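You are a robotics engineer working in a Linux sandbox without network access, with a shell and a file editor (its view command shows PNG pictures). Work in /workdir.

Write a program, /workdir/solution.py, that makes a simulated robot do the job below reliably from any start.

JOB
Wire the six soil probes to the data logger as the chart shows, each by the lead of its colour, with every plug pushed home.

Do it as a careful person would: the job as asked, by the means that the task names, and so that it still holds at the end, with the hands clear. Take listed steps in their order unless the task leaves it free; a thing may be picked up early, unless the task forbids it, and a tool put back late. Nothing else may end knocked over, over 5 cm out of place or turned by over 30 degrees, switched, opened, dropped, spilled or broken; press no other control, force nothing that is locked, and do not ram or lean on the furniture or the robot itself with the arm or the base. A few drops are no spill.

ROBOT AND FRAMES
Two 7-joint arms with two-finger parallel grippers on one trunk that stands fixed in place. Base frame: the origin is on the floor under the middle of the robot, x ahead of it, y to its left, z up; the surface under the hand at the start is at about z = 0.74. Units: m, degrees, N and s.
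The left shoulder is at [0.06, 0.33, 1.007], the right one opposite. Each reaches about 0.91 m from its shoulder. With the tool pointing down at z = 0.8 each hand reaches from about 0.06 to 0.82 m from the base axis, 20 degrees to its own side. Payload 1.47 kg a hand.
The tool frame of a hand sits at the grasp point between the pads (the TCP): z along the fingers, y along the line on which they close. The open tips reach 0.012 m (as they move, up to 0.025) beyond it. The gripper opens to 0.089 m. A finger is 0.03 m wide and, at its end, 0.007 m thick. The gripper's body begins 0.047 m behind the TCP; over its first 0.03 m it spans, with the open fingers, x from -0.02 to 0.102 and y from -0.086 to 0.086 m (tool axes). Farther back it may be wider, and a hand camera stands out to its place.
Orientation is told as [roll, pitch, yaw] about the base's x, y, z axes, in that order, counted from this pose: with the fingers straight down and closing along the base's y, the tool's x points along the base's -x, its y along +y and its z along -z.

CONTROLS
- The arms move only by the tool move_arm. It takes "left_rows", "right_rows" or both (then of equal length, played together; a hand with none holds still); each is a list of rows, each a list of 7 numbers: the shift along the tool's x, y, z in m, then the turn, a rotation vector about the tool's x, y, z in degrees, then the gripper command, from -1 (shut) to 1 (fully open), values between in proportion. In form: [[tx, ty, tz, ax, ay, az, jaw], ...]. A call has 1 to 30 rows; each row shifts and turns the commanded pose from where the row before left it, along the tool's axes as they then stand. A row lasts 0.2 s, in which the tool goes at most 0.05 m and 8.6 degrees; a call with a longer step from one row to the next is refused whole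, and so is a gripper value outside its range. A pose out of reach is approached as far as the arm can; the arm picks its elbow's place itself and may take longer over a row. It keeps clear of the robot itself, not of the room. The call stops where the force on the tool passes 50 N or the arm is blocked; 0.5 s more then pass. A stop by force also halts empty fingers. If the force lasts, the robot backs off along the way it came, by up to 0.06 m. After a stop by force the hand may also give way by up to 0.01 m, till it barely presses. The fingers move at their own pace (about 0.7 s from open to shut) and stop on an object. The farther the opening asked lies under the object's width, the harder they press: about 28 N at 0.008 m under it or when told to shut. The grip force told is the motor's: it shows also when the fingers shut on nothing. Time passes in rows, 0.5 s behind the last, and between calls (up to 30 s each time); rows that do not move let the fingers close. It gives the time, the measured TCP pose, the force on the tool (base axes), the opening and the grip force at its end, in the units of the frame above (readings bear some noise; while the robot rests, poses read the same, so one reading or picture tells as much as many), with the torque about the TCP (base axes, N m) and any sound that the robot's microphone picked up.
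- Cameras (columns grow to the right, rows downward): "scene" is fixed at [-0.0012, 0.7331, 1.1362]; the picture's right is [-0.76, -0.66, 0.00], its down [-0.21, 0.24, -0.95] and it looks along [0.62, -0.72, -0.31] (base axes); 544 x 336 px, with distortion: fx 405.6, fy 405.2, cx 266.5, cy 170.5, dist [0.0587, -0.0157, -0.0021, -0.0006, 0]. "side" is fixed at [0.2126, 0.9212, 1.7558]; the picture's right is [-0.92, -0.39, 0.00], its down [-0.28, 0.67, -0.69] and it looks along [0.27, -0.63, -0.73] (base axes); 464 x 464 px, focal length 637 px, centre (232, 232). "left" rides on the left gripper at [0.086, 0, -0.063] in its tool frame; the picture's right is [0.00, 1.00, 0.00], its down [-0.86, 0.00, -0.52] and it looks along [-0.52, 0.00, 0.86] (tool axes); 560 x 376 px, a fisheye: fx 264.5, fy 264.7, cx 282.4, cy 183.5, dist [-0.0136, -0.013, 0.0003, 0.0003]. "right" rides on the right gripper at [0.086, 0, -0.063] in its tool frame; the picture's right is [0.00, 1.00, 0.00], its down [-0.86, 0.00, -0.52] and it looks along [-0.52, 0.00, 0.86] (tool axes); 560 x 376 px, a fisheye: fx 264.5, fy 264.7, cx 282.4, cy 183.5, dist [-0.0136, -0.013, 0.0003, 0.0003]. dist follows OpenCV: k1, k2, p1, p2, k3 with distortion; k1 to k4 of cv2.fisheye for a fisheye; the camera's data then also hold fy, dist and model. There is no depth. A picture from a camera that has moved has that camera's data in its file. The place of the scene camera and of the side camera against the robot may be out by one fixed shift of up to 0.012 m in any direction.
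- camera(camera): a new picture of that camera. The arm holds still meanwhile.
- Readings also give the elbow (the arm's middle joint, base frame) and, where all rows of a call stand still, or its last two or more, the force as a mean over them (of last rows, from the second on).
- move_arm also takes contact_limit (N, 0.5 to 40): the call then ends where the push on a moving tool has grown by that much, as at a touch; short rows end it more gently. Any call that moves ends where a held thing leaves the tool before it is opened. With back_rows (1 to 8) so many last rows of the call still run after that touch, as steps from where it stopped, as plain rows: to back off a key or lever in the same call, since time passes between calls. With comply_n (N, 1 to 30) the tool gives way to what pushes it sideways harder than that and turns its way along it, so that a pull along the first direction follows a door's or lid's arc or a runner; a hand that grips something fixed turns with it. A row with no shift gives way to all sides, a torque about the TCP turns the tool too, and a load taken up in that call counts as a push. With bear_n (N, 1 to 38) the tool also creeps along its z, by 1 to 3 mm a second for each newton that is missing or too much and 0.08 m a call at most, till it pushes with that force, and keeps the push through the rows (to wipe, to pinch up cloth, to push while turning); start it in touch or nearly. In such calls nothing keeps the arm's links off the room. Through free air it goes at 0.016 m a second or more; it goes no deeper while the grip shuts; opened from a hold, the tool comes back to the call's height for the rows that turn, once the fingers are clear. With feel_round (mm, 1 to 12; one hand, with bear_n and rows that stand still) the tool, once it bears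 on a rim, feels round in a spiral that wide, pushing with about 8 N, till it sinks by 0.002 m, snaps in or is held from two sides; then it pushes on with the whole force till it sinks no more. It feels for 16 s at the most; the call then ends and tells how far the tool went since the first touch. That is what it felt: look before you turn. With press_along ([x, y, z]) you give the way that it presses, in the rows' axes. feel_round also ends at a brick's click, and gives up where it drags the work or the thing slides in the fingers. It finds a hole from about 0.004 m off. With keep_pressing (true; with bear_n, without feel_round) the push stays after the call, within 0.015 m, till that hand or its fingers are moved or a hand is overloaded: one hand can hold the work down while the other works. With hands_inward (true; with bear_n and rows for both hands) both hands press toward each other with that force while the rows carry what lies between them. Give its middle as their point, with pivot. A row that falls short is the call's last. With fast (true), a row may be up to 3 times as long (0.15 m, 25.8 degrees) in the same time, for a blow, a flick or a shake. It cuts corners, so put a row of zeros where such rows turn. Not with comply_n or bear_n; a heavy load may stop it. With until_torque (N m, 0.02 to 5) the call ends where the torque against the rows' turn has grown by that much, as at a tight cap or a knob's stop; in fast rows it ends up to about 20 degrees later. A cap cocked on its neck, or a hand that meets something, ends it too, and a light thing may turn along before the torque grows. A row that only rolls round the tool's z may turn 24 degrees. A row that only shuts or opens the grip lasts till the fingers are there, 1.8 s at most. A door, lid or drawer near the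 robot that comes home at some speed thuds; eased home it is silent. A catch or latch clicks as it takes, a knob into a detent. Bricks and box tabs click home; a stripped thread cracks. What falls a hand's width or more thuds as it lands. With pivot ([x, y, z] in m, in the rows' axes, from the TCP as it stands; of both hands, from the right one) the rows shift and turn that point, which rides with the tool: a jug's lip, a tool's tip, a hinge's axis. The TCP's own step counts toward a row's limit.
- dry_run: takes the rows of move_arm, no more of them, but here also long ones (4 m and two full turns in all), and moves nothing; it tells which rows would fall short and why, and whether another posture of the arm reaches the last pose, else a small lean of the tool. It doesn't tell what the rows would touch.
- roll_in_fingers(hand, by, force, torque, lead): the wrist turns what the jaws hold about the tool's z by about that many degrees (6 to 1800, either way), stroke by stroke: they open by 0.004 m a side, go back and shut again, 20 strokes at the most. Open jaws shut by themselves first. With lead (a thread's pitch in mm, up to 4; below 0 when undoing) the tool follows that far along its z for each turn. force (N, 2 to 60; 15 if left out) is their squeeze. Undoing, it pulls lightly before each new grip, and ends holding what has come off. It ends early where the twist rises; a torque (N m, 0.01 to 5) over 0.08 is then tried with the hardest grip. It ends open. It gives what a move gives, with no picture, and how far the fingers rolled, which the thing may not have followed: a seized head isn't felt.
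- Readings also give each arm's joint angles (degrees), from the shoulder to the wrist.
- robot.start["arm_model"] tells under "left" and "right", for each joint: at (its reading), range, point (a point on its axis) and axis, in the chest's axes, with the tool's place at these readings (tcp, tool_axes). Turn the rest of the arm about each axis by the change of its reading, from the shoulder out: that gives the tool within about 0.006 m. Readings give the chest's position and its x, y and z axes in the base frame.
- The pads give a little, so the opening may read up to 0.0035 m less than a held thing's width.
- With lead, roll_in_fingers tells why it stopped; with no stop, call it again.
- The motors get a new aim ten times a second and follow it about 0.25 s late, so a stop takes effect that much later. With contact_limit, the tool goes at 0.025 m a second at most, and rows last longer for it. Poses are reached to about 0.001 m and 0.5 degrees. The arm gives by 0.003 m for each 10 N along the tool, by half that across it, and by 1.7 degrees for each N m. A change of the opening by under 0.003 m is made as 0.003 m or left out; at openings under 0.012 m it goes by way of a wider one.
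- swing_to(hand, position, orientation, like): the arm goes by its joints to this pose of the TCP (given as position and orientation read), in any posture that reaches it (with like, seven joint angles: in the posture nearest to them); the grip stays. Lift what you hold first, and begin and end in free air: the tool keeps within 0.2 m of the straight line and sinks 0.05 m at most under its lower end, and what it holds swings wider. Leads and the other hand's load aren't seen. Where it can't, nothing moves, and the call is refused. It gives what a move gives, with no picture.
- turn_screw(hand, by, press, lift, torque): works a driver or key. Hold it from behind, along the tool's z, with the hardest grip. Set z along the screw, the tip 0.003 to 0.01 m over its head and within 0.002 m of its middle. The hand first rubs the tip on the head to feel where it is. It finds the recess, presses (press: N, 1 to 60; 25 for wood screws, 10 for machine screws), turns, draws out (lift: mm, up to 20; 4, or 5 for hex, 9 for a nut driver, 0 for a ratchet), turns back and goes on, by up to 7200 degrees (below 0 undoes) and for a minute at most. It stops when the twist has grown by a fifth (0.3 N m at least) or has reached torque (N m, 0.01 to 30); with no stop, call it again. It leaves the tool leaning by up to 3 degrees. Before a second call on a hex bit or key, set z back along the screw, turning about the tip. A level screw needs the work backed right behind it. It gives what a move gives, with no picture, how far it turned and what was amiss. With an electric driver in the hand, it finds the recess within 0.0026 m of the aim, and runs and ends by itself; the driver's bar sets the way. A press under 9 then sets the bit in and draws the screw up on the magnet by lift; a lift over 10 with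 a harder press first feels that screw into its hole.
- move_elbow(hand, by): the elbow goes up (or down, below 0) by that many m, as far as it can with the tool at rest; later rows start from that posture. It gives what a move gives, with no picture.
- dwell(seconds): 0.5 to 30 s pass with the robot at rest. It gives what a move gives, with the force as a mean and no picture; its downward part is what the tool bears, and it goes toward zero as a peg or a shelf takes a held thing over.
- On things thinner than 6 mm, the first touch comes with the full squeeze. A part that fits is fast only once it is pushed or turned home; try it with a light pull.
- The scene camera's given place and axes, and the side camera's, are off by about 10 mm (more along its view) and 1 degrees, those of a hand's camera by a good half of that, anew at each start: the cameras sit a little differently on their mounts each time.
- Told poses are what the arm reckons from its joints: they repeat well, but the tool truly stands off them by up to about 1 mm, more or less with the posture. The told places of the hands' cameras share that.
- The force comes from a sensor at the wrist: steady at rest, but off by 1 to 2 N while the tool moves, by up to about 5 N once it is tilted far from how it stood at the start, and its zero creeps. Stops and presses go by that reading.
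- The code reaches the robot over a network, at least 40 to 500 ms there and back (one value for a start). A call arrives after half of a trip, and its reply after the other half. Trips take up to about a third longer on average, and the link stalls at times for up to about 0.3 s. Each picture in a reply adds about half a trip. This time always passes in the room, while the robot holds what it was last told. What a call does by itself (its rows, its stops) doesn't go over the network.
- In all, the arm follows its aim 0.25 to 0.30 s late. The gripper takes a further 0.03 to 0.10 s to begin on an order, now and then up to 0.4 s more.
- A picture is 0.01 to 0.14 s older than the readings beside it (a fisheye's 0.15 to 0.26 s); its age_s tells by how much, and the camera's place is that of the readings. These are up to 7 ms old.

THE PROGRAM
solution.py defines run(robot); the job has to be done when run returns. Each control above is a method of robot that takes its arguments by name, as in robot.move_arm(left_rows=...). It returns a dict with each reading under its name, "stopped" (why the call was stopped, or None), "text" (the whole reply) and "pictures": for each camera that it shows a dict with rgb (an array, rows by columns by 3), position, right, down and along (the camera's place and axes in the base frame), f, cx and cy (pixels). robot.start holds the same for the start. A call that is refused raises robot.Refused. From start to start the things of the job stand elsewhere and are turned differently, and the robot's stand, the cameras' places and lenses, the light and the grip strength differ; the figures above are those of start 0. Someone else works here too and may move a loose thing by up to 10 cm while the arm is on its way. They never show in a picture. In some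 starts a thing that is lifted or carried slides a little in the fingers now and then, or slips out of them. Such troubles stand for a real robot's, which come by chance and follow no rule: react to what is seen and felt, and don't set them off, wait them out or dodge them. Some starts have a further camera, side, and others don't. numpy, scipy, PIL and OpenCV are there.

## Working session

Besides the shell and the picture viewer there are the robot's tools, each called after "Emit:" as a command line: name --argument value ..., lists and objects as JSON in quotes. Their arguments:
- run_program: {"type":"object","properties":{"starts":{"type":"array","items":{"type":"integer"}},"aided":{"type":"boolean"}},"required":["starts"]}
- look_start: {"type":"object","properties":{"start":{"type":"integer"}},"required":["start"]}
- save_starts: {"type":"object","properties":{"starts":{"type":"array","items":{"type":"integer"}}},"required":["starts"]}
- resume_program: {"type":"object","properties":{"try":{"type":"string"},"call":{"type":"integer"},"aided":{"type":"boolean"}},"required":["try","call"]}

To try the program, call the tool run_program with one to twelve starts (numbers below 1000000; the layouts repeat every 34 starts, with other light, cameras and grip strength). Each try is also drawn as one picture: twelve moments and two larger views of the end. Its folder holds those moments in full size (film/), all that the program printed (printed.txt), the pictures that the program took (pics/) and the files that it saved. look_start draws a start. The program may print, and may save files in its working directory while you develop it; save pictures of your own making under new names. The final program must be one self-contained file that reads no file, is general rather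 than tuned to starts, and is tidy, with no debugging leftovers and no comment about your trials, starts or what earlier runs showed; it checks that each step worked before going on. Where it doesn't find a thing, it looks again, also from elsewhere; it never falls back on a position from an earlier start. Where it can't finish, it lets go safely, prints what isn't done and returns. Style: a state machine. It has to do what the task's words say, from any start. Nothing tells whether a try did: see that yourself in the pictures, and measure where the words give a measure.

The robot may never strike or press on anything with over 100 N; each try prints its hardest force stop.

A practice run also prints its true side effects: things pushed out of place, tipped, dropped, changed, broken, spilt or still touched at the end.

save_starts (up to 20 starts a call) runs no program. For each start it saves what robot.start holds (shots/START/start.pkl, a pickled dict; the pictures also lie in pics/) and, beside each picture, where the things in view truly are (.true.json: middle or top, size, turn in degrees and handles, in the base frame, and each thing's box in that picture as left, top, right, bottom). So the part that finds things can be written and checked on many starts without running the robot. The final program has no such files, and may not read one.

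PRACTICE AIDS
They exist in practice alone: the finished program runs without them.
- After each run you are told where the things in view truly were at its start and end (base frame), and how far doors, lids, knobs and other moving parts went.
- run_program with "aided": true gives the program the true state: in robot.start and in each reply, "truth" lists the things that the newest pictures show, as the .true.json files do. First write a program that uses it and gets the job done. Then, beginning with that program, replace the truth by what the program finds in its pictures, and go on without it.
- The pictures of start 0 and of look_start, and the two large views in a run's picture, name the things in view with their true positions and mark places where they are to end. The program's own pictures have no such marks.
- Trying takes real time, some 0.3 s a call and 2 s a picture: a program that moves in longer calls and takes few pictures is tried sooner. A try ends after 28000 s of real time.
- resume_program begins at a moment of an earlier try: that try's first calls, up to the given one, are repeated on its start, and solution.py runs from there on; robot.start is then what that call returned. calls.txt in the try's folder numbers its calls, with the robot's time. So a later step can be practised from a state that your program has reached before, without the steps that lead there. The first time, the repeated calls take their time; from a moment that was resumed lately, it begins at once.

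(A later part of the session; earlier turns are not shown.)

Emit:
run_program --starts '[1,3,4,5,6,7,8,10,11,12,13,17]'

```text
start 1: the program ran to its end; ended at 859 s after 364 calls; force stops 0; side effects: red lead a on the floor; red lead b on the floor; picture: runs/064_start1/film.png
truly, at the start (base frame, m): probe lead middle [0.305, 0.198, 0.742]; probe plug middle [0.317, 0.038, 0.746], turned -169.0 degrees; probe plug middle [0.355, 0.045, 0.746], turned -169.0 degrees; probe lead middle [0.453, 0.228, 0.743]; probe plug middle [0.404, 0.073, 0.747], turned -136.0 degrees; probe plug middle [0.446, 0.068, 0.747], turned -34.0 degrees; probe lead middle [0.406, 0.137, 0.743]; probe plug middle [0.465, -0.016, 0.746], turned -161.0 degrees; probe plug middle [0.496, 0.01, 0.746], turned 32.0 degrees; probe lead middle [0.369, -0.243, 0.744]; probe plug middle [0.318, -0.088, 0.746], turned -164.0 degrees; probe plug middle [0.354, -0.085, 0.746], turned -176.0 degrees; probe lead middle [0.381, -0.234, 0.744]; probe plug middle [0.41, -0.076, 0.746], turned 156.0 degrees; probe plug middle [0.448, -0.088, 0.746], turned 165.0 degrees; probe lead middle [0.553, -0.288, 0.742]
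truly, at the end (base frame, m): probe lead middle [0.343, -0.179, 0.004]; probe plug middle [0.455, -0.05, 0.007], turned 134.0 degrees; probe plug middle [0.341, -0.037, 0.007], turned 11.0 degrees; probe lead middle [0.442, 0.15, 0.758]; probe plug middle [0.58, 0.223, 0.785], turned -83.0 degrees; probe plug middle [0.572, 0.063, 0.785], turned -85.0 degrees; probe lead middle [0.437, 0.062, 0.756]; probe plug middle [0.572, -0.071, 0.785], turned 91.0 degrees; probe plug middle [0.589, 0.153, 0.785], turned 100.0 degrees; probe lead middle [0.521, -0.18, 0.757]; probe plug middle [0.572, -0.027, 0.785], turned 89.0 degrees; probe plug middle [0.567, -0.262, 0.785], turned -81.0 degrees; probe lead middle [0.471, -0.297, 0.756]; probe plug middle [0.571, -0.162, 0.785], turned -87.0 degrees; probe plug middle [0.577, -0.331, 0.785], turned -12.0 degrees; probe lead middle [0.525, -0.309, 0.76]
 2 not done 365 calls 883 s

start 3: the program ran to its end; ended at 1721 s after 795 calls; force stops 0; side effects: none; picture: runs/064_start3/film.png
truly, at the start (base frame, m): probe lead middle [0.405, 0.329, 0.74]; probe plug middle [0.455, 0.176, 0.746], turned -154.0 degrees; probe plug middle [0.489, 0.192, 0.746], turned -154.0 degrees; probe lead middle [0.556, 0.219, 0.744]; probe plug middle [0.498, 0.06, 0.746], turned 158.0 degrees; probe plug middle [0.553, 0.066, 0.747], turned -40.0 degrees; probe lead middle [0.583, 0.213, 0.743]; probe plug middle [0.602, 0.052, 0.746], turned 12.0 degrees; probe plug middle [0.64, 0.063, 0.746], turned 14.0 degrees; probe lead middle [0.54, -0.337, 0.743]; probe plug middle [0.455, -0.2, 0.746], turned 29.0 degrees; probe plug middle [0.49, -0.184, 0.747], turned 27.0 degrees; probe lead middle [0.528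, -0.229, 0.744]; probe plug middle [0.516, -0.066, 0.746], turned -176.0 degrees; probe plug middle [0.55, -0.073, 0.746], turned 178.0 degrees; probe lead middle [0.628, -0.237, 0.742]
truly, at the end (base frame, m): probe lead middle [0.537, 0.192, 0.763]; probe plug middle [0.659, 0.33, 0.785], turned -89.0 degrees; probe plug middle [0.664, 0.062, 0.785], turned -178.0 degrees; probe lead middle [0.516, 0.186, 0.759]; probe plug middle [0.661, 0.261, 0.785], turned -98.0 degrees; probe plug middle [0.664, 0.107, 0.785], turned 90.0 degrees; probe lead middle [0.53, 0.081, 0.756]; probe plug middle [0.663, 0.19, 0.785], turned 93.0 degrees; probe plug middle [0.663, -0.028, 0.785], turned 92.0 degrees; probe lead middle [0.526, -0.096, 0.759]; probe plug middle [0.657, -0.2, 0.785], turned 88.0 degrees; probe plug middle [0.664, 0.017, 0.785], turned -69.0 degrees; probe lead middle [0.522, -0.174, 0.759]; probe plug middle [0.657, -0.27, 0.785], turned 89.0 degrees; probe plug middle [0.664, -0.118, 0.785], turned -88.0 degrees; probe lead middle [0.605, -0.259, 0.758]
 chart can't be read
SURVEY: the chart can't be read
SURVEY: the chart can't be read
SURVEY: the chart can't be read
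SURVEY: the chart can't be read
SURVEY: the chart can't be read
SURVEY: the chart can't be read
SURVEY: the chart can't be read
GRIP: the fingers don't get the yellow plug alone
GRIP: the yellow plug is not held well enough to be pushed
PUT_DOWN: the left arm was stopped on its way
 0 not done 796 calls 1366 s

start 4: the program ran to its end; ended at 1349 s after 548 calls; force stops 0; side effects: none; picture: runs/064_start4/film.png
truly, at the start (base frame, m): probe lead middle [0.432, 0.302, 0.742]; probe plug middle [0.369, 0.154, 0.746], turned 154.0 degrees; probe plug middle [0.405, 0.143, 0.746], turned -6.0 degrees; probe lead middle [0.537, 0.274, 0.745]; probe plug middle [0.461, 0.134, 0.746], turned -17.0 degrees; probe plug middle [0.497, 0.119, 0.746], turned -21.0 degrees; probe lead middle [0.556, 0.37, 0.742]; probe plug middle [0.528, 0.212, 0.746], turned 143.0 degrees; probe plug middle [0.566, 0.21, 0.746], turned 5.0 degrees; probe lead middle [0.431, -0.147, 0.742]; probe plug middle [0.374, 0.003, 0.746], turned 16.0 degrees; probe plug middle [0.41, 0.012, 0.746], turned 179.0 degrees; probe lead middle [0.425, -0.193, 0.745]; probe plug middle [0.477, -0.04, 0.747], turned 167.0 degrees; probe plug middle [0.504, -0.059, 0.746], turned 162.0 degrees; probe lead middle [0.535, -0.099, 0.742]
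truly, at the end (base frame, m): probe lead middle [0.523, 0.32, 0.762]; probe plug middle [0.613, 0.16, 0.785], turned -137.0 degrees; probe plug middle [0.581, 0.431, 0.785], turned 103.0 degrees; probe lead middle [0.525, 0.318, 0.759]; probe plug middle [0.592, 0.362, 0.785], turned 101.0 degrees; probe plug middle [0.619, 0.204, 0.785], turned -90.0 degrees; probe lead middle [0.51, 0.225, 0.762]; probe plug middle [0.602, 0.293, 0.785], turned -84.0 degrees; probe plug middle [0.607, 0.07, 0.785], turned -104.0 degrees; probe lead middle [0.55, -0.015, 0.761]; probe plug middle [0.609, 0.114, 0.785], turned -94.0 degrees; probe plug middle [0.599, -0.103, 0.785], turned -92.0 degrees; probe lead middle [0.447, -0.1, 0.755]; probe plug middle [0.597, -0.02, 0.785], turned -92.0 degrees; probe plug middle [0.601, -0.172, 0.785], turned 57.0 degrees; probe lead middle [0.541, -0.154, 0.759]
CARRY: the left arm was stopped on its way
GRIP: the green plug is not held well enough to be pushed
PUT_DOWN: the left arm was stopped on its way
PUT_DOWN: the left arm was stopped on its way
GRIP: the yellow plug is not held well enough to be pushed
GRIP: the yellow plug is not held well enough to be pushed
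 3 not done 549 calls 1287 s

start 5: the program ran to its end; ended at 951 s after 413 calls; force stops 0; side effects: none; picture: runs/064_start5/film.png
truly, at the start (base frame, m): probe lead middle [0.408, 0.244, 0.743]; probe plug middle [0.39, 0.079, 0.747], turned 112.0 degrees; probe plug middle [0.427, 0.09, 0.747], turned 180.0 degrees; probe lead middle [0.452, 0.241, 0.743]; probe plug middle [0.467, 0.082, 0.747], turned 9.0 degrees; probe plug middle [0.502, 0.087, 0.747], turned 16.0 degrees; probe lead middle [0.588, 0.164, 0.742]; probe plug middle [0.567, 0.011, 0.746], turned 139.0 degrees; probe plug middle [0.604, 0.002, 0.746], turned 3.0 degrees; probe lead middle [0.381, -0.188, 0.742]; probe plug middle [0.365, -0.028, 0.746], turned 6.0 degrees; probe plug middle [0.403, -0.029, 0.746], turned 171.0 degrees; probe lead middle [0.522, -0.309, 0.742]; probe plug middle [0.471, -0.168, 0.746], turned 57.0 degrees; probe plug middle [0.503, -0.148, 0.746], turned 177.0 degrees; probe lead middle [0.541, -0.202, 0.742]
truly, at the end (base frame, m): probe lead middle [0.505, 0.203, 0.76]; probe plug middle [0.624, 0.342, 0.785], turned 97.0 degrees; probe plug middle [0.636, 0.065, 0.785], turned 68.0 degrees; probe lead middle [0.487, 0.171, 0.758]; probe plug middle [0.636, 0.11, 0.785], turned -93.0 degrees; probe plug middle [0.619, 0.272, 0.785], turned 77.0 degrees; probe lead middle [0.5, 0.103, 0.758]; probe plug middle [0.614, 0.203, 0.785], turned 103.0 degrees; probe plug middle [0.634, -0.025, 0.785], turned 92.0 degrees; probe lead middle [0.579, -0.114, 0.76]; probe plug middle [0.635, 0.02, 0.785], turned -68.0 degrees; probe plug middle [0.64, -0.197, 0.785], turned 82.0 degrees; probe lead middle [0.491, -0.198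, 0.755]; probe plug middle [0.632, -0.266, 0.785], turned -85.0 degrees; probe plug middle [0.634, -0.115, 0.785], turned -87.0 degrees; probe lead middle [0.58, -0.251, 0.76]
GRIP: the purple plug is not held well enough to be pushed
 0 not done 414 calls 974 s

start 6: the program ran to its end; ended at 1134 s after 407 calls; force stops 0; side effects: none; picture: runs/064_start6/film.png
truly, at the start (base frame, m): probe lead middle [0.486, 0.312, 0.742]; probe plug middle [0.39, 0.183, 0.746], turned 140.0 degrees; probe plug middle [0.423, 0.164, 0.746], turned -20.0 degrees; probe lead middle [0.501, 0.185, 0.742]; probe plug middle [0.438, 0.037, 0.746], turned 154.0 degrees; probe plug middle [0.474, 0.026, 0.746], turned -6.0 degrees; probe lead middle [0.573, 0.173, 0.742]; probe plug middle [0.547, 0.015, 0.746], turned 167.0 degrees; probe plug middle [0.585, 0.013, 0.746], turned 8.0 degrees; probe lead middle [0.351, -0.297, 0.738]; probe plug middle [0.373, -0.136, 0.75], turned -18.0 degrees; probe plug middle [0.428, -0.156, 0.746], turned -20.0 degrees; probe lead middle [0.358, -0.19, 0.74]; probe plug middle [0.433, -0.047, 0.746], turned -32.0 degrees; probe plug middle [0.464, -0.07, 0.746], turned -27.0 degrees; probe lead middle [0.601, -0.231, 0.742]
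truly, at the end (base frame, m): probe lead middle [0.497, 0.203, 0.763]; probe plug middle [0.614, 0.33, 0.785], turned 109.0 degrees; probe plug middle [0.619, 0.064, 0.785], turned 90.0 degrees; probe lead middle [0.487, 0.188, 0.759]; probe plug middle [0.62, 0.108, 0.785], turned -155.0 degrees; probe plug middle [0.618, 0.26, 0.785], turned 96.0 degrees; probe lead middle [0.51, 0.13, 0.766]; probe plug middle [0.621, 0.19, 0.785], turned 96.0 degrees; probe plug middle [0.618, -0.027, 0.785], turned 90.0 degrees; probe lead middle [0.476, -0.09, 0.76]; probe plug middle [0.619, 0.018, 0.785], turned -89.0 degrees; probe plug middle [0.63, -0.2, 0.785], turned 85.0 degrees; probe lead middle [0.492, -0.226, 0.76]; probe plug middle [0.616, -0.117, 0.785], turned -89.0 degrees; probe plug middle [0.626, -0.27, 0.785], turned 86.0 degrees; probe lead middle [0.506, -0.212, 0.758]
 0 not done 408 calls 1002 s

start 7: the program ran to its end; ended at 1555 s after 600 calls; force stops 0; side effects: none; picture: runs/064_start7/film.png
truly, at the start (base frame, m): probe lead middle [0.457, 0.309, 0.742]; probe plug middle [0.445, 0.149, 0.746], turned 172.0 degrees; probe plug middle [0.483, 0.15, 0.746], turned 13.0 degrees; probe lead middle [0.565, 0.18, 0.742]; probe plug middle [0.508, 0.042, 0.746], turned 80.0 degrees; probe plug middle [0.539, 0.019, 0.746], turned -6.0 degrees; probe lead middle [0.618, 0.18, 0.742]; probe plug middle [0.588, 0.022, 0.746], turned 152.0 degrees; probe plug middle [0.626, 0.019, 0.746], turned 20.0 degrees; probe lead middle [0.488, -0.249, 0.742]; probe plug middle [0.422, -0.103, 0.746], turned 49.0 degrees; probe plug middle [0.458, -0.091, 0.746], turned 165.0 degrees; probe lead middle [0.548, -0.233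, 0.742]; probe plug middle [0.5, -0.078, 0.746], turned 18.0 degrees; probe plug middle [0.537, -0.074, 0.746], turned 11.0 degrees; probe lead middle [0.617, -0.267, 0.744]
truly, at the end (base frame, m): probe lead middle [0.513, 0.186, 0.758]; probe plug middle [0.65, 0.077, 0.785], turned -95.0 degrees; probe plug middle [0.636, 0.349, 0.785], turned -70.0 degrees; probe lead middle [0.511, 0.202, 0.758]; probe plug middle [0.65, 0.28, 0.785], turned 116.0 degrees; probe plug middle [0.658, 0.122, 0.785], turned 88.0 degrees; probe lead middle [0.539, 0.146, 0.766]; probe plug middle [0.665, 0.212, 0.785], turned 102.0 degrees; probe plug middle [0.648, -0.013, 0.785], turned 87.0 degrees; probe lead middle [0.576, -0.118, 0.772]; probe plug middle [0.651, 0.031, 0.785], turned 48.0 degrees; probe plug middle [0.686, -0.199, 0.785], turned 83.0 degrees; probe lead middle [0.525, -0.197, 0.756]; probe plug middle [0.643, -0.103, 0.785], turned -82.0 degrees; probe plug middle [0.678, -0.268, 0.785], turned -47.0 degrees; probe lead middle [0.585, -0.238, 0.763]
nough to be pushed
GRIP: the fingers don't get the red plug alone
GRIP: the blue plug is not held well enough to be pushed
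PUT_DOWN: the right arm was stopped on its way
GRIP: the fingers don't get the red plug alone
PUT_DOWN: the right arm was stopped on its way
GRIP: the fingers don't get the red plug alone
PUT_DOWN: the right arm was stopped on its way
GRIP: the left arm was stopped on its way
 1 not done 601 calls 1479 s

start 8: the program ran to its end; ended at 1561 s after 521 calls; force stops 0; side effects: none; picture: runs/064_start8/film.png
truly, at the start (base frame, m): probe lead middle [0.451, 0.234, 0.743]; probe plug middle [0.444, 0.075, 0.746], turned 3.0 degrees; probe plug middle [0.48, 0.074, 0.746], turned 2.0 degrees; probe lead middle [0.478, 0.265, 0.743]; probe plug middle [0.52, 0.113, 0.747], turned -130.0 degrees; probe plug middle [0.559, 0.123, 0.746], turned 24.0 degrees; probe lead middle [0.613, 0.167, 0.742]; probe plug middle [0.586, 0.011, 0.746], turned 157.0 degrees; probe plug middle [0.624, 0.005, 0.746], turned 1.0 degrees; probe lead middle [0.492, -0.161, 0.742]; probe plug middle [0.506, -0.036, 0.746], turned 61.0 degrees; probe plug middle [0.538, -0.015, 0.746], turned -165.0 degrees; probe lead middle [0.541, -0.318, 0.742]; probe plug middle [0.505, -0.161, 0.746], turned -180.0 degrees; probe plug middle [0.543, -0.157, 0.746], turned 169.0 degrees; probe lead middle [0.638, -0.297, 0.742]
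truly, at the end (base frame, m): probe lead middle [0.562, 0.159, 0.766]; probe plug middle [0.652, 0.287, 0.785], turned 106.0 degrees; probe plug middle [0.685, 0.019, 0.785], turned 98.0 degrees; probe lead middle [0.559, 0.164, 0.763]; probe plug middle [0.664, 0.218, 0.785], turned 98.0 degrees; probe plug middle [0.685, 0.064, 0.785], turned 97.0 degrees; probe lead middle [0.537, 0.05, 0.759]; probe plug middle [0.675, 0.149, 0.785], turned -76.0 degrees; probe plug middle [0.689, -0.071, 0.785], turned -86.0 degrees; probe lead middle [0.559, -0.129, 0.754]; probe plug middle [0.683, -0.251, 0.785], turned -85.0 degrees; probe plug middle [0.687, -0.027, 0.785], turned -47.0 degrees; probe lead middle [0.563, -0.198, 0.765]; probe plug middle [0.682, -0.321, 0.785], turned 88.0 degrees; probe plug middle [0.691, -0.161, 0.785], turned 91.0 degrees; probe lead middle [0.602, -0.279, 0.766]
CARRY: the right arm was stopped on its way
GRIP: the fingers don't get the yellow plug alone
CARRY: the left arm was stopped on its way
 0 not done 522 calls 1609 s

start 10: the program ran to its end; ended at 956 s after 414 calls; force stops 0; side effects: none; picture: runs/064_start10/film.png
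truly, at the start (base frame, m): probe lead middle [0.381, 0.406, 0.742]; probe plug middle [0.355, 0.248, 0.746], turned 167.0 degrees; probe plug middle [0.393, 0.246, 0.746], turned 7.0 degrees; probe lead middle [0.316, 0.209, 0.742]; probe plug middle [0.359, 0.054, 0.746], turned -158.0 degrees; probe plug middle [0.394, 0.069, 0.746], turned -158.0 degrees; probe lead middle [0.471, 0.28, 0.742]; probe plug middle [0.497, 0.121, 0.746], turned -174.0 degrees; probe plug middle [0.534, 0.132, 0.746], turned 26.0 degrees; probe lead middle [0.353, -0.272, 0.742]; probe plug middle [0.328, -0.113, 0.746], turned 49.0 degrees; probe plug middle [0.366, -0.112, 0.746], turned 111.0 degrees; probe lead middle [0.46, -0.188, 0.744]; probe plug middle [0.404, -0.035, 0.747], turned 12.0 degrees; probe plug middle [0.443, -0.031, 0.747], turned -102.0 degrees; probe lead middle [0.433, -0.174, 0.745]
truly, at the end (base frame, m): probe lead middle [0.454, 0.264, 0.76]; probe plug middle [0.584, 0.393, 0.785], turned 96.0 degrees; probe plug middle [0.575, 0.124, 0.785], turned 97.0 degrees; probe lead middle [0.434, 0.241, 0.758]; probe plug middle [0.581, 0.323, 0.785], turned -94.0 degrees; probe plug middle [0.578, 0.169, 0.785], turned -98.0 degrees; probe lead middle [0.454, 0.182, 0.762]; probe plug middle [0.571, 0.034, 0.785], turned 95.0 degrees; probe plug middle [0.577, 0.253, 0.785], turned 91.0 degrees; probe lead middle [0.447, -0.042, 0.762]; probe plug middle [0.583, -0.146, 0.785], turned 83.0 degrees; probe plug middle [0.573, 0.079, 0.785], turned 88.0 degrees; probe lead middle [0.464, -0.185, 0.759]; probe plug middle [0.565, -0.056, 0.785], turned -46.0 degrees; probe plug middle [0.576, -0.216, 0.785], turned -96.0 degrees; probe lead middle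 [0.428, -0.136, 0.757]
GRIP: the yellow plug is not held well enough to be pushed
 0 not done 415 calls 966 s

start 11: the program ran to its end; ended at 988 s after 381 calls; force stops 0; side effects: none; picture: runs/064_start11/film.png
truly, at the start (base frame, m): probe lead middle [0.478, 0.278, 0.742]; probe plug middle [0.381, 0.15, 0.746], turned 84.0 degrees; probe plug middle [0.414, 0.131, 0.746], turned 97.0 degrees; probe lead middle [0.43, 0.214, 0.745]; probe plug middle [0.405, 0.058, 0.746], turned 173.0 degrees; probe plug middle [0.443, 0.056, 0.746], turned 14.0 degrees; probe lead middle [0.587, 0.29, 0.742]; probe plug middle [0.558, 0.134, 0.746], turned 160.0 degrees; probe plug middle [0.596, 0.13, 0.746], turned 6.0 degrees; probe lead middle [0.376, -0.26, 0.746]; probe plug middle [0.363, -0.105, 0.746], turned -14.0 degrees; probe plug middle [0.416, -0.098, 0.747], turned -10.0 degrees; probe lead middle [0.411, -0.23, 0.743]; probe plug middle [0.452, -0.072, 0.746], turned -21.0 degrees; probe plug middle [0.486, -0.091, 0.746], turned -15.0 degrees; probe lead middle [0.563, -0.247, 0.742]
truly, at the end (base frame, m): probe lead middle [0.535, 0.26, 0.762]; probe plug middle [0.623, 0.118, 0.785], turned 92.0 degrees; probe plug middle [0.613, 0.378, 0.785], turned 113.0 degrees; probe lead middle [0.505, 0.269, 0.763]; probe plug middle [0.623, 0.163, 0.785], turned -106.0 degrees; probe plug middle [0.625, 0.309, 0.785], turned 100.0 degrees; probe lead middle [0.526, 0.201, 0.763]; probe plug middle [0.636, 0.24, 0.785], turned 102.0 degrees; probe plug middle [0.623, 0.028, 0.785], turned 91.0 degrees; probe lead middle [0.485, -0.044, 0.765]; probe plug middle [0.608, -0.147, 0.785], turned -85.0 degrees; probe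 plug middle [0.623, 0.072, 0.785], turned -88.0 degrees; probe lead middle [0.484, -0.115, 0.759]; probe plug middle [0.609, -0.217, 0.785], turned -89.0 degrees; probe plug middle [0.623, -0.063, 0.785], turned -88.0 degrees; probe lead middle [0.474, -0.147, 0.757]
 0 not done 382 calls 985 s

start 12: the program ran to its end; ended at 961 s after 403 calls; force stops 0; side effects: red lead a on the floor; red lead b on the floor; picture: runs/064_start12/film.png
truly, at the start (base frame, m): probe lead middle [0.394, 0.275, 0.737]; probe plug middle [0.416, 0.115, 0.746], turned -164.0 degrees; probe plug middle [0.453, 0.126, 0.746], turned -162.0 degrees; probe lead middle [0.448, 0.173, 0.743]; probe plug middle [0.493, 0.019, 0.746], turned -155.0 degrees; probe plug middle [0.53, 0.035, 0.746], turned -153.0 degrees; probe lead middle [0.617, 0.233, 0.742]; probe plug middle [0.575, 0.078, 0.746], turned 162.0 degrees; probe plug middle [0.613, 0.073, 0.746], turned 2.0 degrees; probe lead middle [0.472, -0.271, 0.742]; probe plug middle [0.438, -0.114, 0.746], turned 12.0 degrees; probe plug middle [0.476, -0.111, 0.746], turned 178.0 degrees; probe lead middle [0.569, -0.269, 0.742]; probe plug middle [0.514, -0.118, 0.746], turned 38.0 degrees; probe plug middle [0.551, -0.109, 0.746], turned 162.0 degrees; probe lead middle [0.585, -0.173, 0.745]
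truly, at the end (base frame, m): probe lead middle [0.409, 0.147, 0.005]; probe plug middle [0.444, -0.012, 0.007], turned 170.0 degrees; probe plug middle [0.378, 0.269, 0.007], turned 48.0 degrees; probe lead middle [0.518, 0.183, 0.758]; probe plug middle [0.662, 0.264, 0.785], turned -83.0 degrees; probe plug middle [0.664, 0.106, 0.785], turned 95.0 degrees; probe lead middle [0.519, 0.087, 0.756]; probe plug middle [0.66, -0.029, 0.785], turned 91.0 degrees; probe plug middle [0.671, 0.194, 0.785], turned 100.0 degrees; probe lead middle [0.529, -0.092, 0.758]; probe plug middle [0.664, -0.209, 0.785], turned 79.0 degrees; probe plug middle [0.662, 0.016, 0.785], turned 79.0 degrees; probe lead middle [0.521, -0.167, 0.765]; probe plug middle [0.658, -0.119, 0.785], turned 86.0 degrees; probe plug middle [0.652, -0.278, 0.785], turned 82.0 degrees; probe lead middle [0.538, -0.205, 0.768]
GRIP: the yellow plug is not held well enough to be pushed
GRIP: the fingers don't get the purple plug alone
 2 not done 404 calls 975 s

start 13: the program ran to its end; ended at 1885 s after 623 calls; force stops 0; side effects: none; picture: runs/064_start13/film.png
truly, at the start (base frame, m): probe lead middle [0.405, 0.369, 0.74]; probe plug middle [0.439, 0.211, 0.746], turned -160.0 degrees; probe plug middle [0.475, 0.224, 0.746], turned -160.0 degrees; probe lead middle [0.565, 0.409, 0.742]; probe plug middle [0.53, 0.259, 0.746], turned 128.0 degrees; probe plug middle [0.566, 0.246, 0.746], turned -2.0 degrees; probe lead middle [0.608, 0.258, 0.742]; probe plug middle [0.55, 0.111, 0.746], turned 145.0 degrees; probe plug middle [0.585, 0.097, 0.746], turned -11.0 degrees; probe lead middle [0.478, -0.085, 0.742]; probe plug middle [0.434, 0.063, 0.746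], turned 39.0 degrees; probe plug middle [0.469, 0.078, 0.746], turned -174.0 degrees; probe lead middle [0.561, -0.205, 0.744]; probe plug middle [0.518, -0.05, 0.747], turned 10.0 degrees; probe plug middle [0.554, -0.045, 0.747], turned 4.0 degrees; probe lead middle [0.582, -0.173, 0.744]
truly, at the end (base frame, m): probe lead middle [0.504, 0.309, 0.76]; probe plug middle [0.661, 0.192, 0.784], turned -109.0 degrees; probe plug middle [0.635, 0.441, 0.785], turned -73.0 degrees; probe lead middle [0.515, 0.29, 0.757]; probe plug middle [0.679, 0.234, 0.785], turned 77.0 degrees; probe plug middle [0.655, 0.374, 0.785], turned -129.0 degrees; probe lead middle [0.534, 0.228, 0.758]; probe plug middle [0.639, 0.105, 0.785], turned -112.0 degrees; probe plug middle [0.675, 0.307, 0.785], turned 114.0 degrees; probe lead middle [0.584, 0.01, 0.768]; probe plug middle [0.654, 0.147, 0.785], turned 73.0 degrees; probe plug middle [0.714, -0.096, 0.785], turned 78.0 degrees; probe lead middle [0.524, -0.11, 0.758]; probe plug middle [0.607, 0.019, 0.784], turned -98.0 degrees; probe plug middle [0.707, -0.166, 0.785], turned -100.0 degrees; probe lead middle [0.585, -0.039, 0.776]
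ellow plug is not held well enough to be pushed
LOOK: the right arm fell short of its goal
GRIP: the right arm was stopped on its way
PUT_DOWN: the right arm was stopped on its way
GRIP: the right arm was stopped on its way
GRIP: the right arm was stopped on its way
PUT_DOWN: the right arm was stopped on its way
GRIP: the right arm was stopped on its way
GRIP: the right arm was stopped on its way
 4 not done 624 calls 2410 s

start 17: the program ran to its end; ended at 1611 s after 475 calls; force stops 0; side effects: none; picture: runs/064_start17/film.png
truly, at the start (base frame, m): probe lead middle [0.503, 0.333, 0.744]; probe plug middle [0.42, 0.195, 0.746], turned 164.0 degrees; probe plug middle [0.467, 0.174, 0.747], turned 165.0 degrees; probe lead middle [0.503, 0.215, 0.743]; probe plug middle [0.513, 0.055, 0.746], turned -169.0 degrees; probe plug middle [0.551, 0.061, 0.746], turned -170.0 degrees; probe lead middle [0.613, 0.324, 0.742]; probe plug middle [0.576, 0.167, 0.746], turned 164.0 degrees; probe plug middle [0.614, 0.163, 0.746], turned 4.0 degrees; probe lead middle [0.411, -0.231, 0.742]; probe plug middle [0.433, -0.071, 0.746], turned -14.0 degrees; probe plug middle [0.47, -0.081, 0.746], turned -15.0 degrees; probe lead middle [0.523, -0.234, 0.742]; probe plug middle [0.509, -0.074, 0.746], turned 5.0 degrees; probe plug middle [0.547, -0.075, 0.746], turned 171.0 degrees; probe lead middle [0.585, -0.201, 0.742]
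truly, at the end (base frame, m): probe lead middle [0.529, 0.257, 0.762]; probe plug middle [0.668, 0.385, 0.785], turned -92.0 degrees; probe plug middle [0.643, 0.12, 0.785], turned 93.0 degrees; probe lead middle [0.517, 0.253, 0.756]; probe plug middle [0.676, 0.316, 0.785], turned -89.0 degrees; probe plug middle [0.64, 0.165, 0.784], turned 145.0 degrees; probe lead middle [0.603, 0.325, 0.749]; probe plug middle [0.684, 0.246, 0.785], turned 98.0 degrees; probe plug middle [0.614, 0.163, 0.747], turned -3.0 degrees; probe lead middle [0.433, 0.041, 0.742]; probe plug middle [0.645, 0.075, 0.785], turned -84.0 degrees; probe plug middle [0.401, -0.16, 0.747], turned 20.0 degrees; probe lead middle [0.517, -0.152, 0.76]; probe plug middle [0.651, -0.06, 0.785], turned -87.0 degrees; probe plug middle [0.678, -0.208, 0.785], turned 75.0 degrees; probe lead middle [0.547, -0.161, 0.773]
GRIP: the fingers don't get the purple plug alone
RAKE: the left arm was stopped on its way
RAKE: the left arm was stopped on its way
GRIP: the fingers don't get the white plug alone
RAKE: the left arm was stopped on its way
RAKE: the left arm was stopped on its way
RAKE: the left arm was stopped on its way
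 2 not done 476 calls 2406 s
```

```bash
cd /workdir
for s in 1 12 4; do echo "--- $s"; python sl.py 064_start$s; done
```

```text
--- 1
boxes [(0.592, 0.224, 7.7), (0.583, -0.049, -0.3), (0.588, -0.329, 8.0)]
42 purple 0.510,-0.135,99 c0.02 >2.2 r-25 (7,0,9,0) d4.8(3.0|1) 9.8 SNAP 14.3
63 purple 0.547,-0.137,90 c0.25 >1.4 r-25 RAKE
76 purple 0.501,-0.148,103 c0.02 >1.4 l10 (7,0,9,0) d6.2(3.7|1) 9.9 SNAP 14.4
100 green 0.494,0.012,-72 c0.04 >0.2 l-60 (7,0,9,0) r-14/12 d5.1(3.8|1) 10.3 SNAP 13.9
124 green 0.464,-0.014,-64 c0.07 >1.3 r-25 (12,0,9,0) r-14/12 d4.6(3.5|2) 10.1 11.2 13.6 SNAP 16.0
152 white 0.409,-0.077,71 c0.02 >1.5 l10 (7,0,9,0) r-7/12 d5.2(4.6|2) 10.1 11.2 11.6 13.0 SNAP 16.3 BOX1 +2 +1 +0.4
179 white 0.452,-0.082,87 c0.01 >2.1 r-60 (7,0,9,0) d4.4(4.7|1) 11.6 SNAP 14.6
203 blue 0.318,-0.091,103 c0.04 >1.2 l10 (3,0,9,0) d5.5(4.3|2) 14.0 SNAP 15.6 BOX1 -2 -1 -0.2
227 blue 0.351,-0.036,163 c0.02 >2.0 r-60 (7,0,9,0) d4.8(4.1|2) 9.8 12.5 SNAP 14.6
253 yellow 0.397,0.006,-104 c0.06 >0.1 l-60 (7,0,9,0) d5.1(4.9|1) 11.1 SNAP 15.2
279 yellow 0.459,0.064,-99 c0.03 >1.0 r-25 (3,0,9,0) r-7/12 d4.3(3.4|2) 10.2 12.4 SNAP 15.0 SEARCH SEARCH SEARCH SEARCH SEARCH SEARCH SEARCH FINISH !364 Not done: the red plug is not home in its planter. !364 Not done: the red plug is not home in its logger.
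--- 12
boxes [(0.675, 0.266, 6.9), (0.673, -0.007, -1.6), (0.664, -0.28, -9.2)]
41 green 0.614,0.074,-98 c0.18 >0.2 l-60 (0,7,9,0) relay
55 green 0.532,0.117,-116 c0.03 >0.2 l-60 (7,0,9,0) r-7/12 d5.6(3.6|1) 9.6 11.9 SNAP 14.6
79 purple 0.588,-0.028,101 c0.02 >2.2 r-60 (7,0,9,0) d5.2(3.9|1) 9.8 12.8 SNAP 14.6
105 green 0.577,0.096,-98 c0.07 >1.3 r-25 (7,0,9,0) r-14/12 d5.0(3.7|2) SNAP 13.9
127 white 0.550,-0.110,103 c0.03 >2.1 r-60 (7,0,9,0) d7.5(3.8|-2) SNAP 15.8
147 white 0.516,-0.128,103 c0.06 >1.5 r-60 (7,0,9,0) r14/12 d5.6(4.0|1) 10.3 11.0 11.5 SNAP 15.5
170 blue 0.438,-0.115,95 c0.04 >2.0 r-60 (7,0,9,0) r7/12 d4.2(4.0|1) 9.5 SNAP 13.6
196 blue 0.479,-0.103,121 c0.01 >1.2 l10 (3,0,9,0) d4.6(2.6|3) 11.7 SNAP 14.3
219 yellow 0.493,0.011,-42 c0.20 >0.1 l-60 (7,0,9,-4) !227 GRIP: the yellow plug is not held well enough to be pushed
233 yellow 0.463,-0.021,-40 c0.03 >0.1 l-60 (7,0,9,0) d5.4(3.9|1) 12.8 SNAP 15.2
260 yellow 0.499,0.021,-70 c0.16 >1.0 l-60 (12,0,9,0) r-7/12 d6.2(2.6|6) 10.6 11.5 11.9 13.0 13.6 15.0 SNAP 17.2 SEARCH
297 purple 0.583,-0.249,87 c0.18 >1.4 r-25 (0,0,18,0) relay !303 GRIP: the fingers don't get the purple plug alone
307 purple 0.583,-0.249,87 c0.25 >1.4 r-25 (0,0,-32,0) relay
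323 purple 0.548,-0.258,108 c0.07 >1.4 r-60 (7,0,9,0) r20/12 d4.3(4.9|2) 10.0 SNAP 14.3 SEARCH SEARCH SEARCH SEARCH SEARCH SEARCH SEARCH FINISH !403 Not done: the red plug is not home in its planter. !403 Not done: the red plug is not home in its logger.
--- 4
boxes [(0.603, 0.363, 9.4), (0.619, 0.104, -4.1), (0.611, -0.173, 2.6)]
41 green 0.565,0.209,-94 c0.06 >0.2 l-60 (7,7,9,0) SLIP !50 CARRY: the left arm was stopped on its way
58 purple 0.542,0.060,81 c0.02 >2.2 r-60 (7,0,9,0) d6.1(2.6|1) 11.0 11.9 13.4 SNAP 16.3
83 purple 0.569,0.013,84 c0.19 >1.4 r-60 (0,-20,9,0) relay
102 purple 0.526,0.040,89 c0.02 >1.4 l10 (3,0,9,0) d4.6(3.1|1) 10.2 SNAP 14.6
125 white 0.505,-0.060,74 c0.04 >2.1 r-60 (7,0,9,0) d5.2(3.0|1) 13.2 SNAP 15.1
152 white 0.473,-0.057,61 c0.15 >1.5 r-25 (0,0,9,0) relay
169 white 0.456,-0.005,62 c0.02 >1.5 l10 (12,0,9,0) d2.1(0.2|2) d4.8(4.1|1) 8.9 10.5 11.0 SNAP 15.4
198 green 0.554,0.210,-83 c0.21 >1.3 l-60 (0,0,-5,2) relay
215 green 0.528,0.093,-83 c0.04 >1.3 r-25 (7,0,9,0) d5.8(3.6|6) 11.0 SNAP 16.2 BOX1 +2 +1 +0.0
243 green 0.525,0.199,-60 c0.04 >0.2 l-60 (7,0,9,0) !251 GRIP: the green plug is not held well enough to be pushed !252 PUT_DOWN: the left arm was stopped on its way
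258 green 0.521,0.196,-60 c0.23 >0.2 l-60 (0,0,-16,0) relay !267 PUT_DOWN: the left arm was stopped on its way
273 red 0.368,0.154,-106 c0.22 >1.1 l-60 (0,0,-5,0) relay
289 red 0.384,0.070,-96 c0.03 >1.1 l-60 (3,0,9,0) MOVED33 d6.0(3.7|2) 11.2 16.7 REGRIP MOVED7 @-4.0 BOX1 -23 -11 +0.9
312 yellow 0.472,0.136,-80 c0.05 >1.0 l-60 (7,0,9,2) !320 GRIP: the yellow plug is not held well enough to be pushed
326 yellow 0.503,0.115,-81 c0.02 >1.0 l-60 (7,0,9,0) d5.2(4.6|2) 10.4 16.1 REGRIP MOVED6 @-4.1 BOX1 +3 -0 -1.7
349 blue 0.372,0.001,100 c0.05 >1.2 l10 (3,0,9,0) d5.3(3.5|2) 13.4 19.6 REGRIP MOVED10 @-4.1 15.2 REGRIP MOVED5 @-3.9 16.1 REGRIP MOVED6 @-4.0 15.9 REGRIP MOVED6 @-3.9 BOX1 +20 -4 -1.9
392 yellow 0.442,0.137,-107 c0.13 >0.1 l-60 (7,0,9,2) !400 GRIP: the yellow plug is not held well enough to be pushed
406 yellow 0.524,0.147,-80 c0.02 >0.1 l-60 (7,0,9,0) d1.8(0.0|0) d4.9(3.9|1) 6.6 6.9 7.4 8.1 8.5 9.2 10.1 10.5 REGRIP @-3.5 SNAP 17.5 BOX0 +1 -1 -0.2
443 red 0.420,0.129,-128 c0.09 >0.0 l-60 (7,0,9,0) d5.5(3.2|4) 10.7 SNAP 15.1
466 blue 0.416,0.061,156 c0.19 >2.0 l10 (0,0,-5,0) relay
480 blue 0.382,0.117,160 c0.02 >2.0 l10 (12,0,9,0) d4.0(4.0|2) 4.2 10.3 11.3 12.6 13.8 15.5 REGRIP @-3.2 SNAP 16.0
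514 green 0.449,0.071,-78 c0.03 >0.2 l-60 (7,0,9,0) d6.2(3.1|3) 11.3 SNAP 14.9 INSPECT @0.1 @1.7 @-0.4 @-5.5 @-4.3 @0.0 @-4.2 @1.0 @1.0 @1.4 @0.4 @1.5 FINISH !548 Not done: the red plug is not home in its logger. !548 Not done: the yellow plug is not home in its logger. !548 Not done: the blue plug is not home in its logger.
```

```bash
cd /workdir && for s in 7 13 17; do echo "--- $s"; python sl.py 064_start$s | cut -c1-260; done
```

```text
--- 7
boxes [(0.663, 0.283, 12.2), (0.652, 0.009, 0.2), (0.689, -0.271, -7.3)]
41 green 0.589,0.023,-94 c0.07 >0.2 l-60 (7,7,9,0) r-14/12 d5.3(4.5|1) 9.2 SNAP 13.2
63 purple 0.596,-0.114,100 c0.18 >2.2 l-60 (0,-12,9,0) relay
79 purple 0.562,-0.027,101 c0.02 >2.2 r-60 (7,0,9,0) d5.6(2.6|2) 10.4 13.2 SNAP 15.6
101 green 0.626,0.024,-90 c0.25 >1.3 r-60 RAKE
123 purple 0.602,-0.126,84 c0.09 >1.4 r-60 (7,-7,9,0) r20/12 d6.6(3.2|-1) 10.5 11.4 SNAP 15.4
148 yellow 0.540,0.020,-126 c0.05 >1.0 l-60 (7,0,9,0) r-7/12 d5.8(3.1|2) 9.0 10.1 SNAP 14.1 !171 LOOK: the left arm fell short of its goal
175 green 0.620,0.035,-86 c0.40 >1.3 l-60 RAKE
186 yellow 0.511,0.048,-119 c0.03 >0.1 l-60 (7,0,9,0) d-0.2(0.3|-0) d5.3(3.7|-4) SNAP 13.5
210 white 0.531,-0.044,87 c0.03 >2.1 r-60 (7,0,9,0) d6.6(3.8|1) 10.1 11.4 SNAP 15.6
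235 white 0.499,-0.067,92 c0.04 >1.5 l10 (12,0,9,0) r-7/12 d4.3(3.5|1) 9.5 10.4 11.4 SNAP 15.5
262 green 0.580,0.057,-88 c0.06 >1.3 r-25 (7,0,9,0) r-14/12 d5.7(3.1|5) SNAP 14.8
285 blue 0.420,-0.103,99 c0.03 >1.2 l10 (3,0,9,0) d4.8(3.8|2) 11.4 SNAP 13.8 BOX1 +2 +1 +0.1
311 blue 0.471,-0.062,145 c0.05 >2.0 r-60 (12,0,9,0) r7/12 !319 GRIP: the blue plug is not held well enough to be pushed
329 red 0.443,0.147,-83 c0.47 >1.1 r-25 (12,0,9,0) !335 GRIP: the fingers don't get the red plug alone
341 blue 0.479,-0.048,119 c0.18 >2.0 r-60 (7,0,9,0) r14/12 !349 GRIP: the blue plug is not held well enough to be pushed !350 PUT_DOWN: the right arm was stopped on its way
356 red 0.444,0.145,-82 c0.39 >1.1 r-60 (0,0,-5,0) relay !363 GRIP: the fingers don't get the red plug alone
369 blue 0.481,-0.043,114 c0.22 >2.0 r-60 (0,0,-16,0) relay
383 blue 0.446,-0.053,127 c0.06 >2.0 r-60 (7,0,9,0) r14/12 d6.0(3.0|-3) 10.1 SNAP 14.1
405 red 0.447,0.143,-78 c0.64 >1.1 r-60 (0,0,-32,0) relay !414 PUT_DOWN: the right arm was stopped on its way
420 red 0.487,0.151,-65 c0.06 >1.1 r-25 (12,0,9,0) !427 GRIP: the fingers don't get the red plug alone
431 red 0.438,0.145,-88 c0.27 >1.1 r-25 (0,0,-32,0) relay !440 PUT_DOWN: the right arm was stopped on its way
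451 red 0.430,0.147,-80 c0.23 >1.1 l10 (0,0,32,0) relay
468 red 0.439,0.070,-76 c0.04 >1.1 r-25 (12,0,9,0) MOVED14 MOVED9 d5.5(3.1|0) 14.1 21.5 REGRIP MOVED12 @-5.0 15.7 REGRIP MOVED7 @-4.5 16.6 REGRIP MOVED8 @-3.8 17.4 REGRIP MOVED9 @-3.9 BOX1 +8 -1 -4.0
516 red 0.535,0.153,-38 c0.04 >0.0 l-60 (7,0,9,0) !525 GRIP: the left arm was stopped on its way
533 red 0.548,0.162,-29 c0.22 >0.0 l-60 (0,0,-16,0) relay
547 red 0.473,0.121,-56 c0.20 >0.0 l-60 (0,0,-5,0) relay
561 red 0.492,0.048,-79 c0.05 >0.0 l-60 (7,0,9,0) d-0.2(0.1|-0) d5.8(3.4|-5) 7.7 8.4 9.1 SNAP 13.2 INSPECT @0.8 @1.1 @-0.3 @-4.3 @1.3 @0.8 @0.5 @0.9 @1.3 @0.8 @0.5 @1.0 FINISH !600 Not done: the red plug is not home in its logger.
--- 13
boxes [(0.666, 0.378, 17.2), (0.662, 0.099, -2.8), (0.698, -0.173, -4.0)]
39 purple 0.591,-0.017,80 c0.03 >1.4 l10 (7,0,9,0) d4.0(3.4|2) 9.3 SNAP 12.9
61 purple 0.635,-0.013,100 c0.25 >2.2 l10 RAKE
74 purple 0.631,-0.010,101 c0.45 >2.2 l10 RAKE
85 yellow 0.566,0.247,-110 c0.05 >0.1 l-60 (7,0,9,0) !93 GRIP: the yellow plug is not held well enough to be pushed
99 yellow 0.499,0.300,-126 c0.04 >0.1 l-60 (7,0,9,0) d2.7(-0.4|2) d5.9(2.6|2) 11.7 SNAP 16.2
123 green 0.585,0.099,-112 c0.04 >0.2 l-60 (7,0,9,0) r-7/12 d4.1(5.0|2) 9.8 10.7 SNAP 14.5
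149 yellow 0.537,0.294,-97 c0.21 >1.0 l-60 (0,0,32,0) relay
164 yellow 0.523,0.223,-72 c0.04 >1.0 l-60 (3,0,9,0) d3.9(2.5|1) 8.7 9.9 SNAP 12.6
190 green 0.560,0.123,-54 c0.05 >1.3 r-25 (12,0,9,0) d6.2(4.3|-0) SNAP 13.2 !211 LOOK: the right arm fell short of its goal
216 white 0.553,-0.035,96 c0.18 >2.1 r-25 (0,0,18,0) relay !225 GRIP: the right arm was stopped on its way !226 PUT_DOWN: the right arm was stopped on its way
234 white 0.566,-0.043,95 c0.06 >2.1 r-60 (7,0,9,0) r7/12 !243 GRIP: the right arm was stopped on its way
249 white 0.549,0.019,96 c0.06 >2.1 r-60 (7,0,9,0) r7/12 !258 GRIP: the right arm was stopped on its way !259 PUT_DOWN: the right arm was stopped on its way
265 white 0.560,0.060,92 c0.05 >2.1 r-60 (7,0,9,0) r7/12 !269 GRIP: the right arm was stopped on its way
273 purple 0.594,0.061,94 c0.19 >2.2 r-60 (0,-12,9,0) relay !277 GRIP: the right arm was stopped on its way
282 red 0.438,0.213,-70 c0.08 >1.1 l-60 (3,0,9,-2) MOVED58 d5.3(3.0|5) 11.8 18.1 REGRIP MOVED10 @-4.7 BOX1 -16 +28 -16.4
306 white 0.559,0.059,92 c0.17 >2.1 l-60 (0,-12,9,0) relay
323 white 0.475,0.128,57 c0.22 >2.1 r-60 (0,0,18,-2) relay
338 white 0.524,0.105,51 c0.05 >2.1 r-60 (7,0,9,0) r7/12 d3.5(2.6|2) 9.9 12.3 SNAP 15.4
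363 white 0.444,0.173,65 c0.04 >1.5 l10 (3,0,9,0) r7/12 d4.0(4.3|3) 9.6 13.9 19.5 REGRIP MOVED10 @-4.5 BOX1 +5 -2 +2.9
387 red 0.468,0.227,-68 c0.19 >0.0 l-60 (0,0,-5,0) relay
401 red 0.476,0.159,-78 c0.02 >0.0 l-60 (7,0,9,0) d1.5(-0.1|2) d5.1(3.6|0) 8.3 9.3 10.1 SNAP 14.6
429 blue 0.432,0.059,112 c0.13 >1.2 l10 (7,0,9,2) r14/12 d5.1(2.5|3) 13.6 SNAP 23.0 MOVED10 BOX1 +7 -3 -0.6
456 blue 0.470,0.124,-177 c0.15 >2.0 r-60 (0,0,9,0) relay
472 blue 0.452,0.093,-168 c0.15 >2.0 r-60 (0,0,9,0) relay
486 blue 0.475,0.139,165 c0.06 >2.0 r-60 (7,0,9,0) r20/12 d5.5(3.0|4) 11.0 16.3 REGRIP MOVED5 @-4.7 13.8 19.1 REGRIP MOVED10 @-4.8 14.9 20.1 REGRIP MOVED10 @-4.4 BOX2 +15 +6 -8.2
528 purple 0.604,-0.042,-68 c0.25 >2.2 r-60 RAKE SEARCH SEARCH SEARCH SEARCH
560 purple 0.568,-0.056,-71 c0.17 >2.2 r-60 (0,0,9,0) relay
576 purple 0.548,-0.106,-151 c0.15 >2.2 r-60 (0,0,9,0) relay
590 purple 0.475,-0.130,138 c0.07 >2.2 r-60 (7,0,9,0) r14/12 d6.3(3.3|3) 13.5 18.2 REGRIP MOVED6 @-3.3 BOX2 +4 -1 +0.8 INSPECT @-6.2 @-4.3 @0.9 @-5.3 @-0.2 @-0.6 @0.7 @-2.0 @-3.9 @0.2 @1.5 @0.0 FINISH !623 Not done: the blue plug is not home in its planter. !6
--- 17
boxes [(0.688, 0.318, 7.2), (0.656, 0.053, 2.6), (0.684, -0.209, -15.4)]
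41 green 0.576,0.170,-96 c0.03 >0.2 l-60 (7,0,9,0) r-14/12 d4.6(3.8|2) 8.5 SNAP 11.7
63 purple 0.620,-0.046,84 c0.20 >2.2 l-60 (0,-20,9,0) relay
80 purple 0.540,-0.010,85 c0.05 >2.2 r-60 (7,0,9,0) r7/12 d6.1(3.2|2) 11.5 12.9 SNAP 16.8 BOX2 -2 -1 -0.5
107 purple 0.560,-0.068,84 c0.26 >1.4 l10 (3,0,9,6) !113 GRIP: the fingers don't get the purple plug alone
119 yellow 0.550,0.064,-80 c0.04 >1.0 l-60 (3,0,9,0) r-7/12 d6.2(3.4|1) 9.5 10.6 SNAP 14.3
145 green 0.614,0.164,-96 c0.25 >1.3 l-60 RAKE !148 RAKE: the left arm was stopped on its way
156 yellow 0.513,0.058,-78 c0.03 >0.1 l-60 (7,0,9,0) d4.7(3.9|2) 11.4 SNAP 13.5
179 purple 0.559,-0.068,86 c0.31 >1.4 l-60 (0,0,-32,6) relay
195 purple 0.491,0.014,88 c0.01 >1.4 l10 (3,0,9,0) d4.9(4.3|1) 10.1 SNAP 14.3
217 green 0.613,0.164,-96 c0.25 >1.3 l10 RAKE !220 RAKE: the left arm was stopped on its way
227 white 0.524,-0.077,93 c0.28 >2.1 l10 (0,0,32,-6) relay
242 white 0.514,-0.013,93 c0.08 >2.1 r-60 (7,0,9,0) r20/12 d5.3(3.9|2) 11.7 13.2 SNAP 21.8 MOVED5 BOX2 +5 -0 +0.0
267 white 0.484,-0.052,101 c0.22 >1.5 l10 (12,0,9,-6) !273 GRIP: the fingers don't get the white plug alone
277 green 0.614,0.164,-97 c0.25 >1.3 l10 RAKE !280 RAKE: the left arm was stopped on its way
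287 blue 0.431,-0.074,75 c0.02 >1.2 l10 (3,0,9,0) d4.3(3.6|3) 12.6 SNAP 14.4
314 blue 0.467,-0.089,-23 c0.15 >2.0 l10 (0,0,9,0) relay
334 red 0.422,0.198,-119 c0.04 >0.0 l-60 (7,0,9,0) d4.8(4.2|1) 8.8 11.0 SNAP 13.7 BOX0 +2 -1 -0.5
356 red 0.462,0.197,-113 c0.06 >1.1 l-60 (7,0,9,0) r-14/12 d5.5(3.5|5) 11.2 SNAP 15.4
379 white 0.489,-0.051,100 c0.22 >1.5 l10 (12,0,9,0) d6.2(4.0|2) 11.6 12.3 13.3 SNAP 17.0 SEARCH SEARCH
421 green 0.614,0.164,-97 c0.25 >1.3 l10 RAKE !424 RAKE: the left arm was stopped on its way SEARCH SEARCH
445 green 0.614,0.165,-97 c0.25 >1.3 l10 RAKE !448 RAKE: the left arm was stopped on its way SEARCH SEARCH SEARCH FINISH !475 Not done: the blue plug is not home in its planter. !475 Not done: the green plug is not home in its logger.
```

```bash
cd /workdir && ls runs/064_start1 runs/064_start1/film; grep -n "thud" runs/064_start1/out.txt runs/064_start12/out.txt | cut -c1-250; cat lg.sh; cat show.py
```

```text
runs/064_start1:
calls.txt
film
film.png
log.pkl
out.txt
pics
printed.txt
snap
solution.py

runs/064_start1/film:
00_0s.png
01_23s.png
02_56s.png
03_96s.png
04_151s.png
05_191s.png
06_278s.png
07_348s.png
08_486s.png
09_619s.png
10_811s.png
11_859s.png
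runs/064_start1/out.txt:382:  #262 move_ l 25 [0.5313, 0.2172, 0.8642] [-0.1, -7.1, 7.4] q [92, 65, -94, 123, 70, 73, 156] F [0.0, -0.6, 0.1] gap 0.0129 t 652.0 >> heard: thud, thud
runs/064_start12/out.txt:152:  #114 move_ r 25 [0.6126, -0.0229, 0.8609] [-14.2, -6.8, -0.1] q [61, 46, -39, 79, 12, 64, -154] F [0.4, -0.4, -0.1] gap 0.0128 t 281.6 >> heard: thud, thud
#!/bin/bash
# lg.sh RUN from to : compact log
awk -v a=$2 -v b=$3 '/^  #/{n=substr($1,2)+0} n>=a&&n<=b' runs/$1*/out.txt | sed -E 's/q \[([^]]*), (-?[0-9]+)\]/q7 \2/; s/stopped in row ([0-9]+) \((left|right) hand\): the force on the tool ch[a-z ]*/STOP\1/; s/move_ //; s/, / /g' | cut -c1-${4:-170}
import sys
from dev import *
run=sys.argv[1]; ns=[int(a) for a in sys.argv[2].split(',')]; crop=eval(sys.argv[3]) if len(sys.argv)>3 else None; sc=float(sys.argv[4]) if len(sys.argv)>4 else 1
V={v.n:v for v in views(run)}
ims=[V[n].rgb if not crop else V[n].rgb[crop[1]:crop[3],crop[0]:crop[2]] for n in ns]
ims=[label(cv2.resize(i[::-1,::-1],None,fx=sc,fy=sc,interpolation=cv2.INTER_CUBIC),n) for i,n in zip(ims,ns)]
save(ims,max(1,min(len(ims),1200//ims[0].shape[1])))
```

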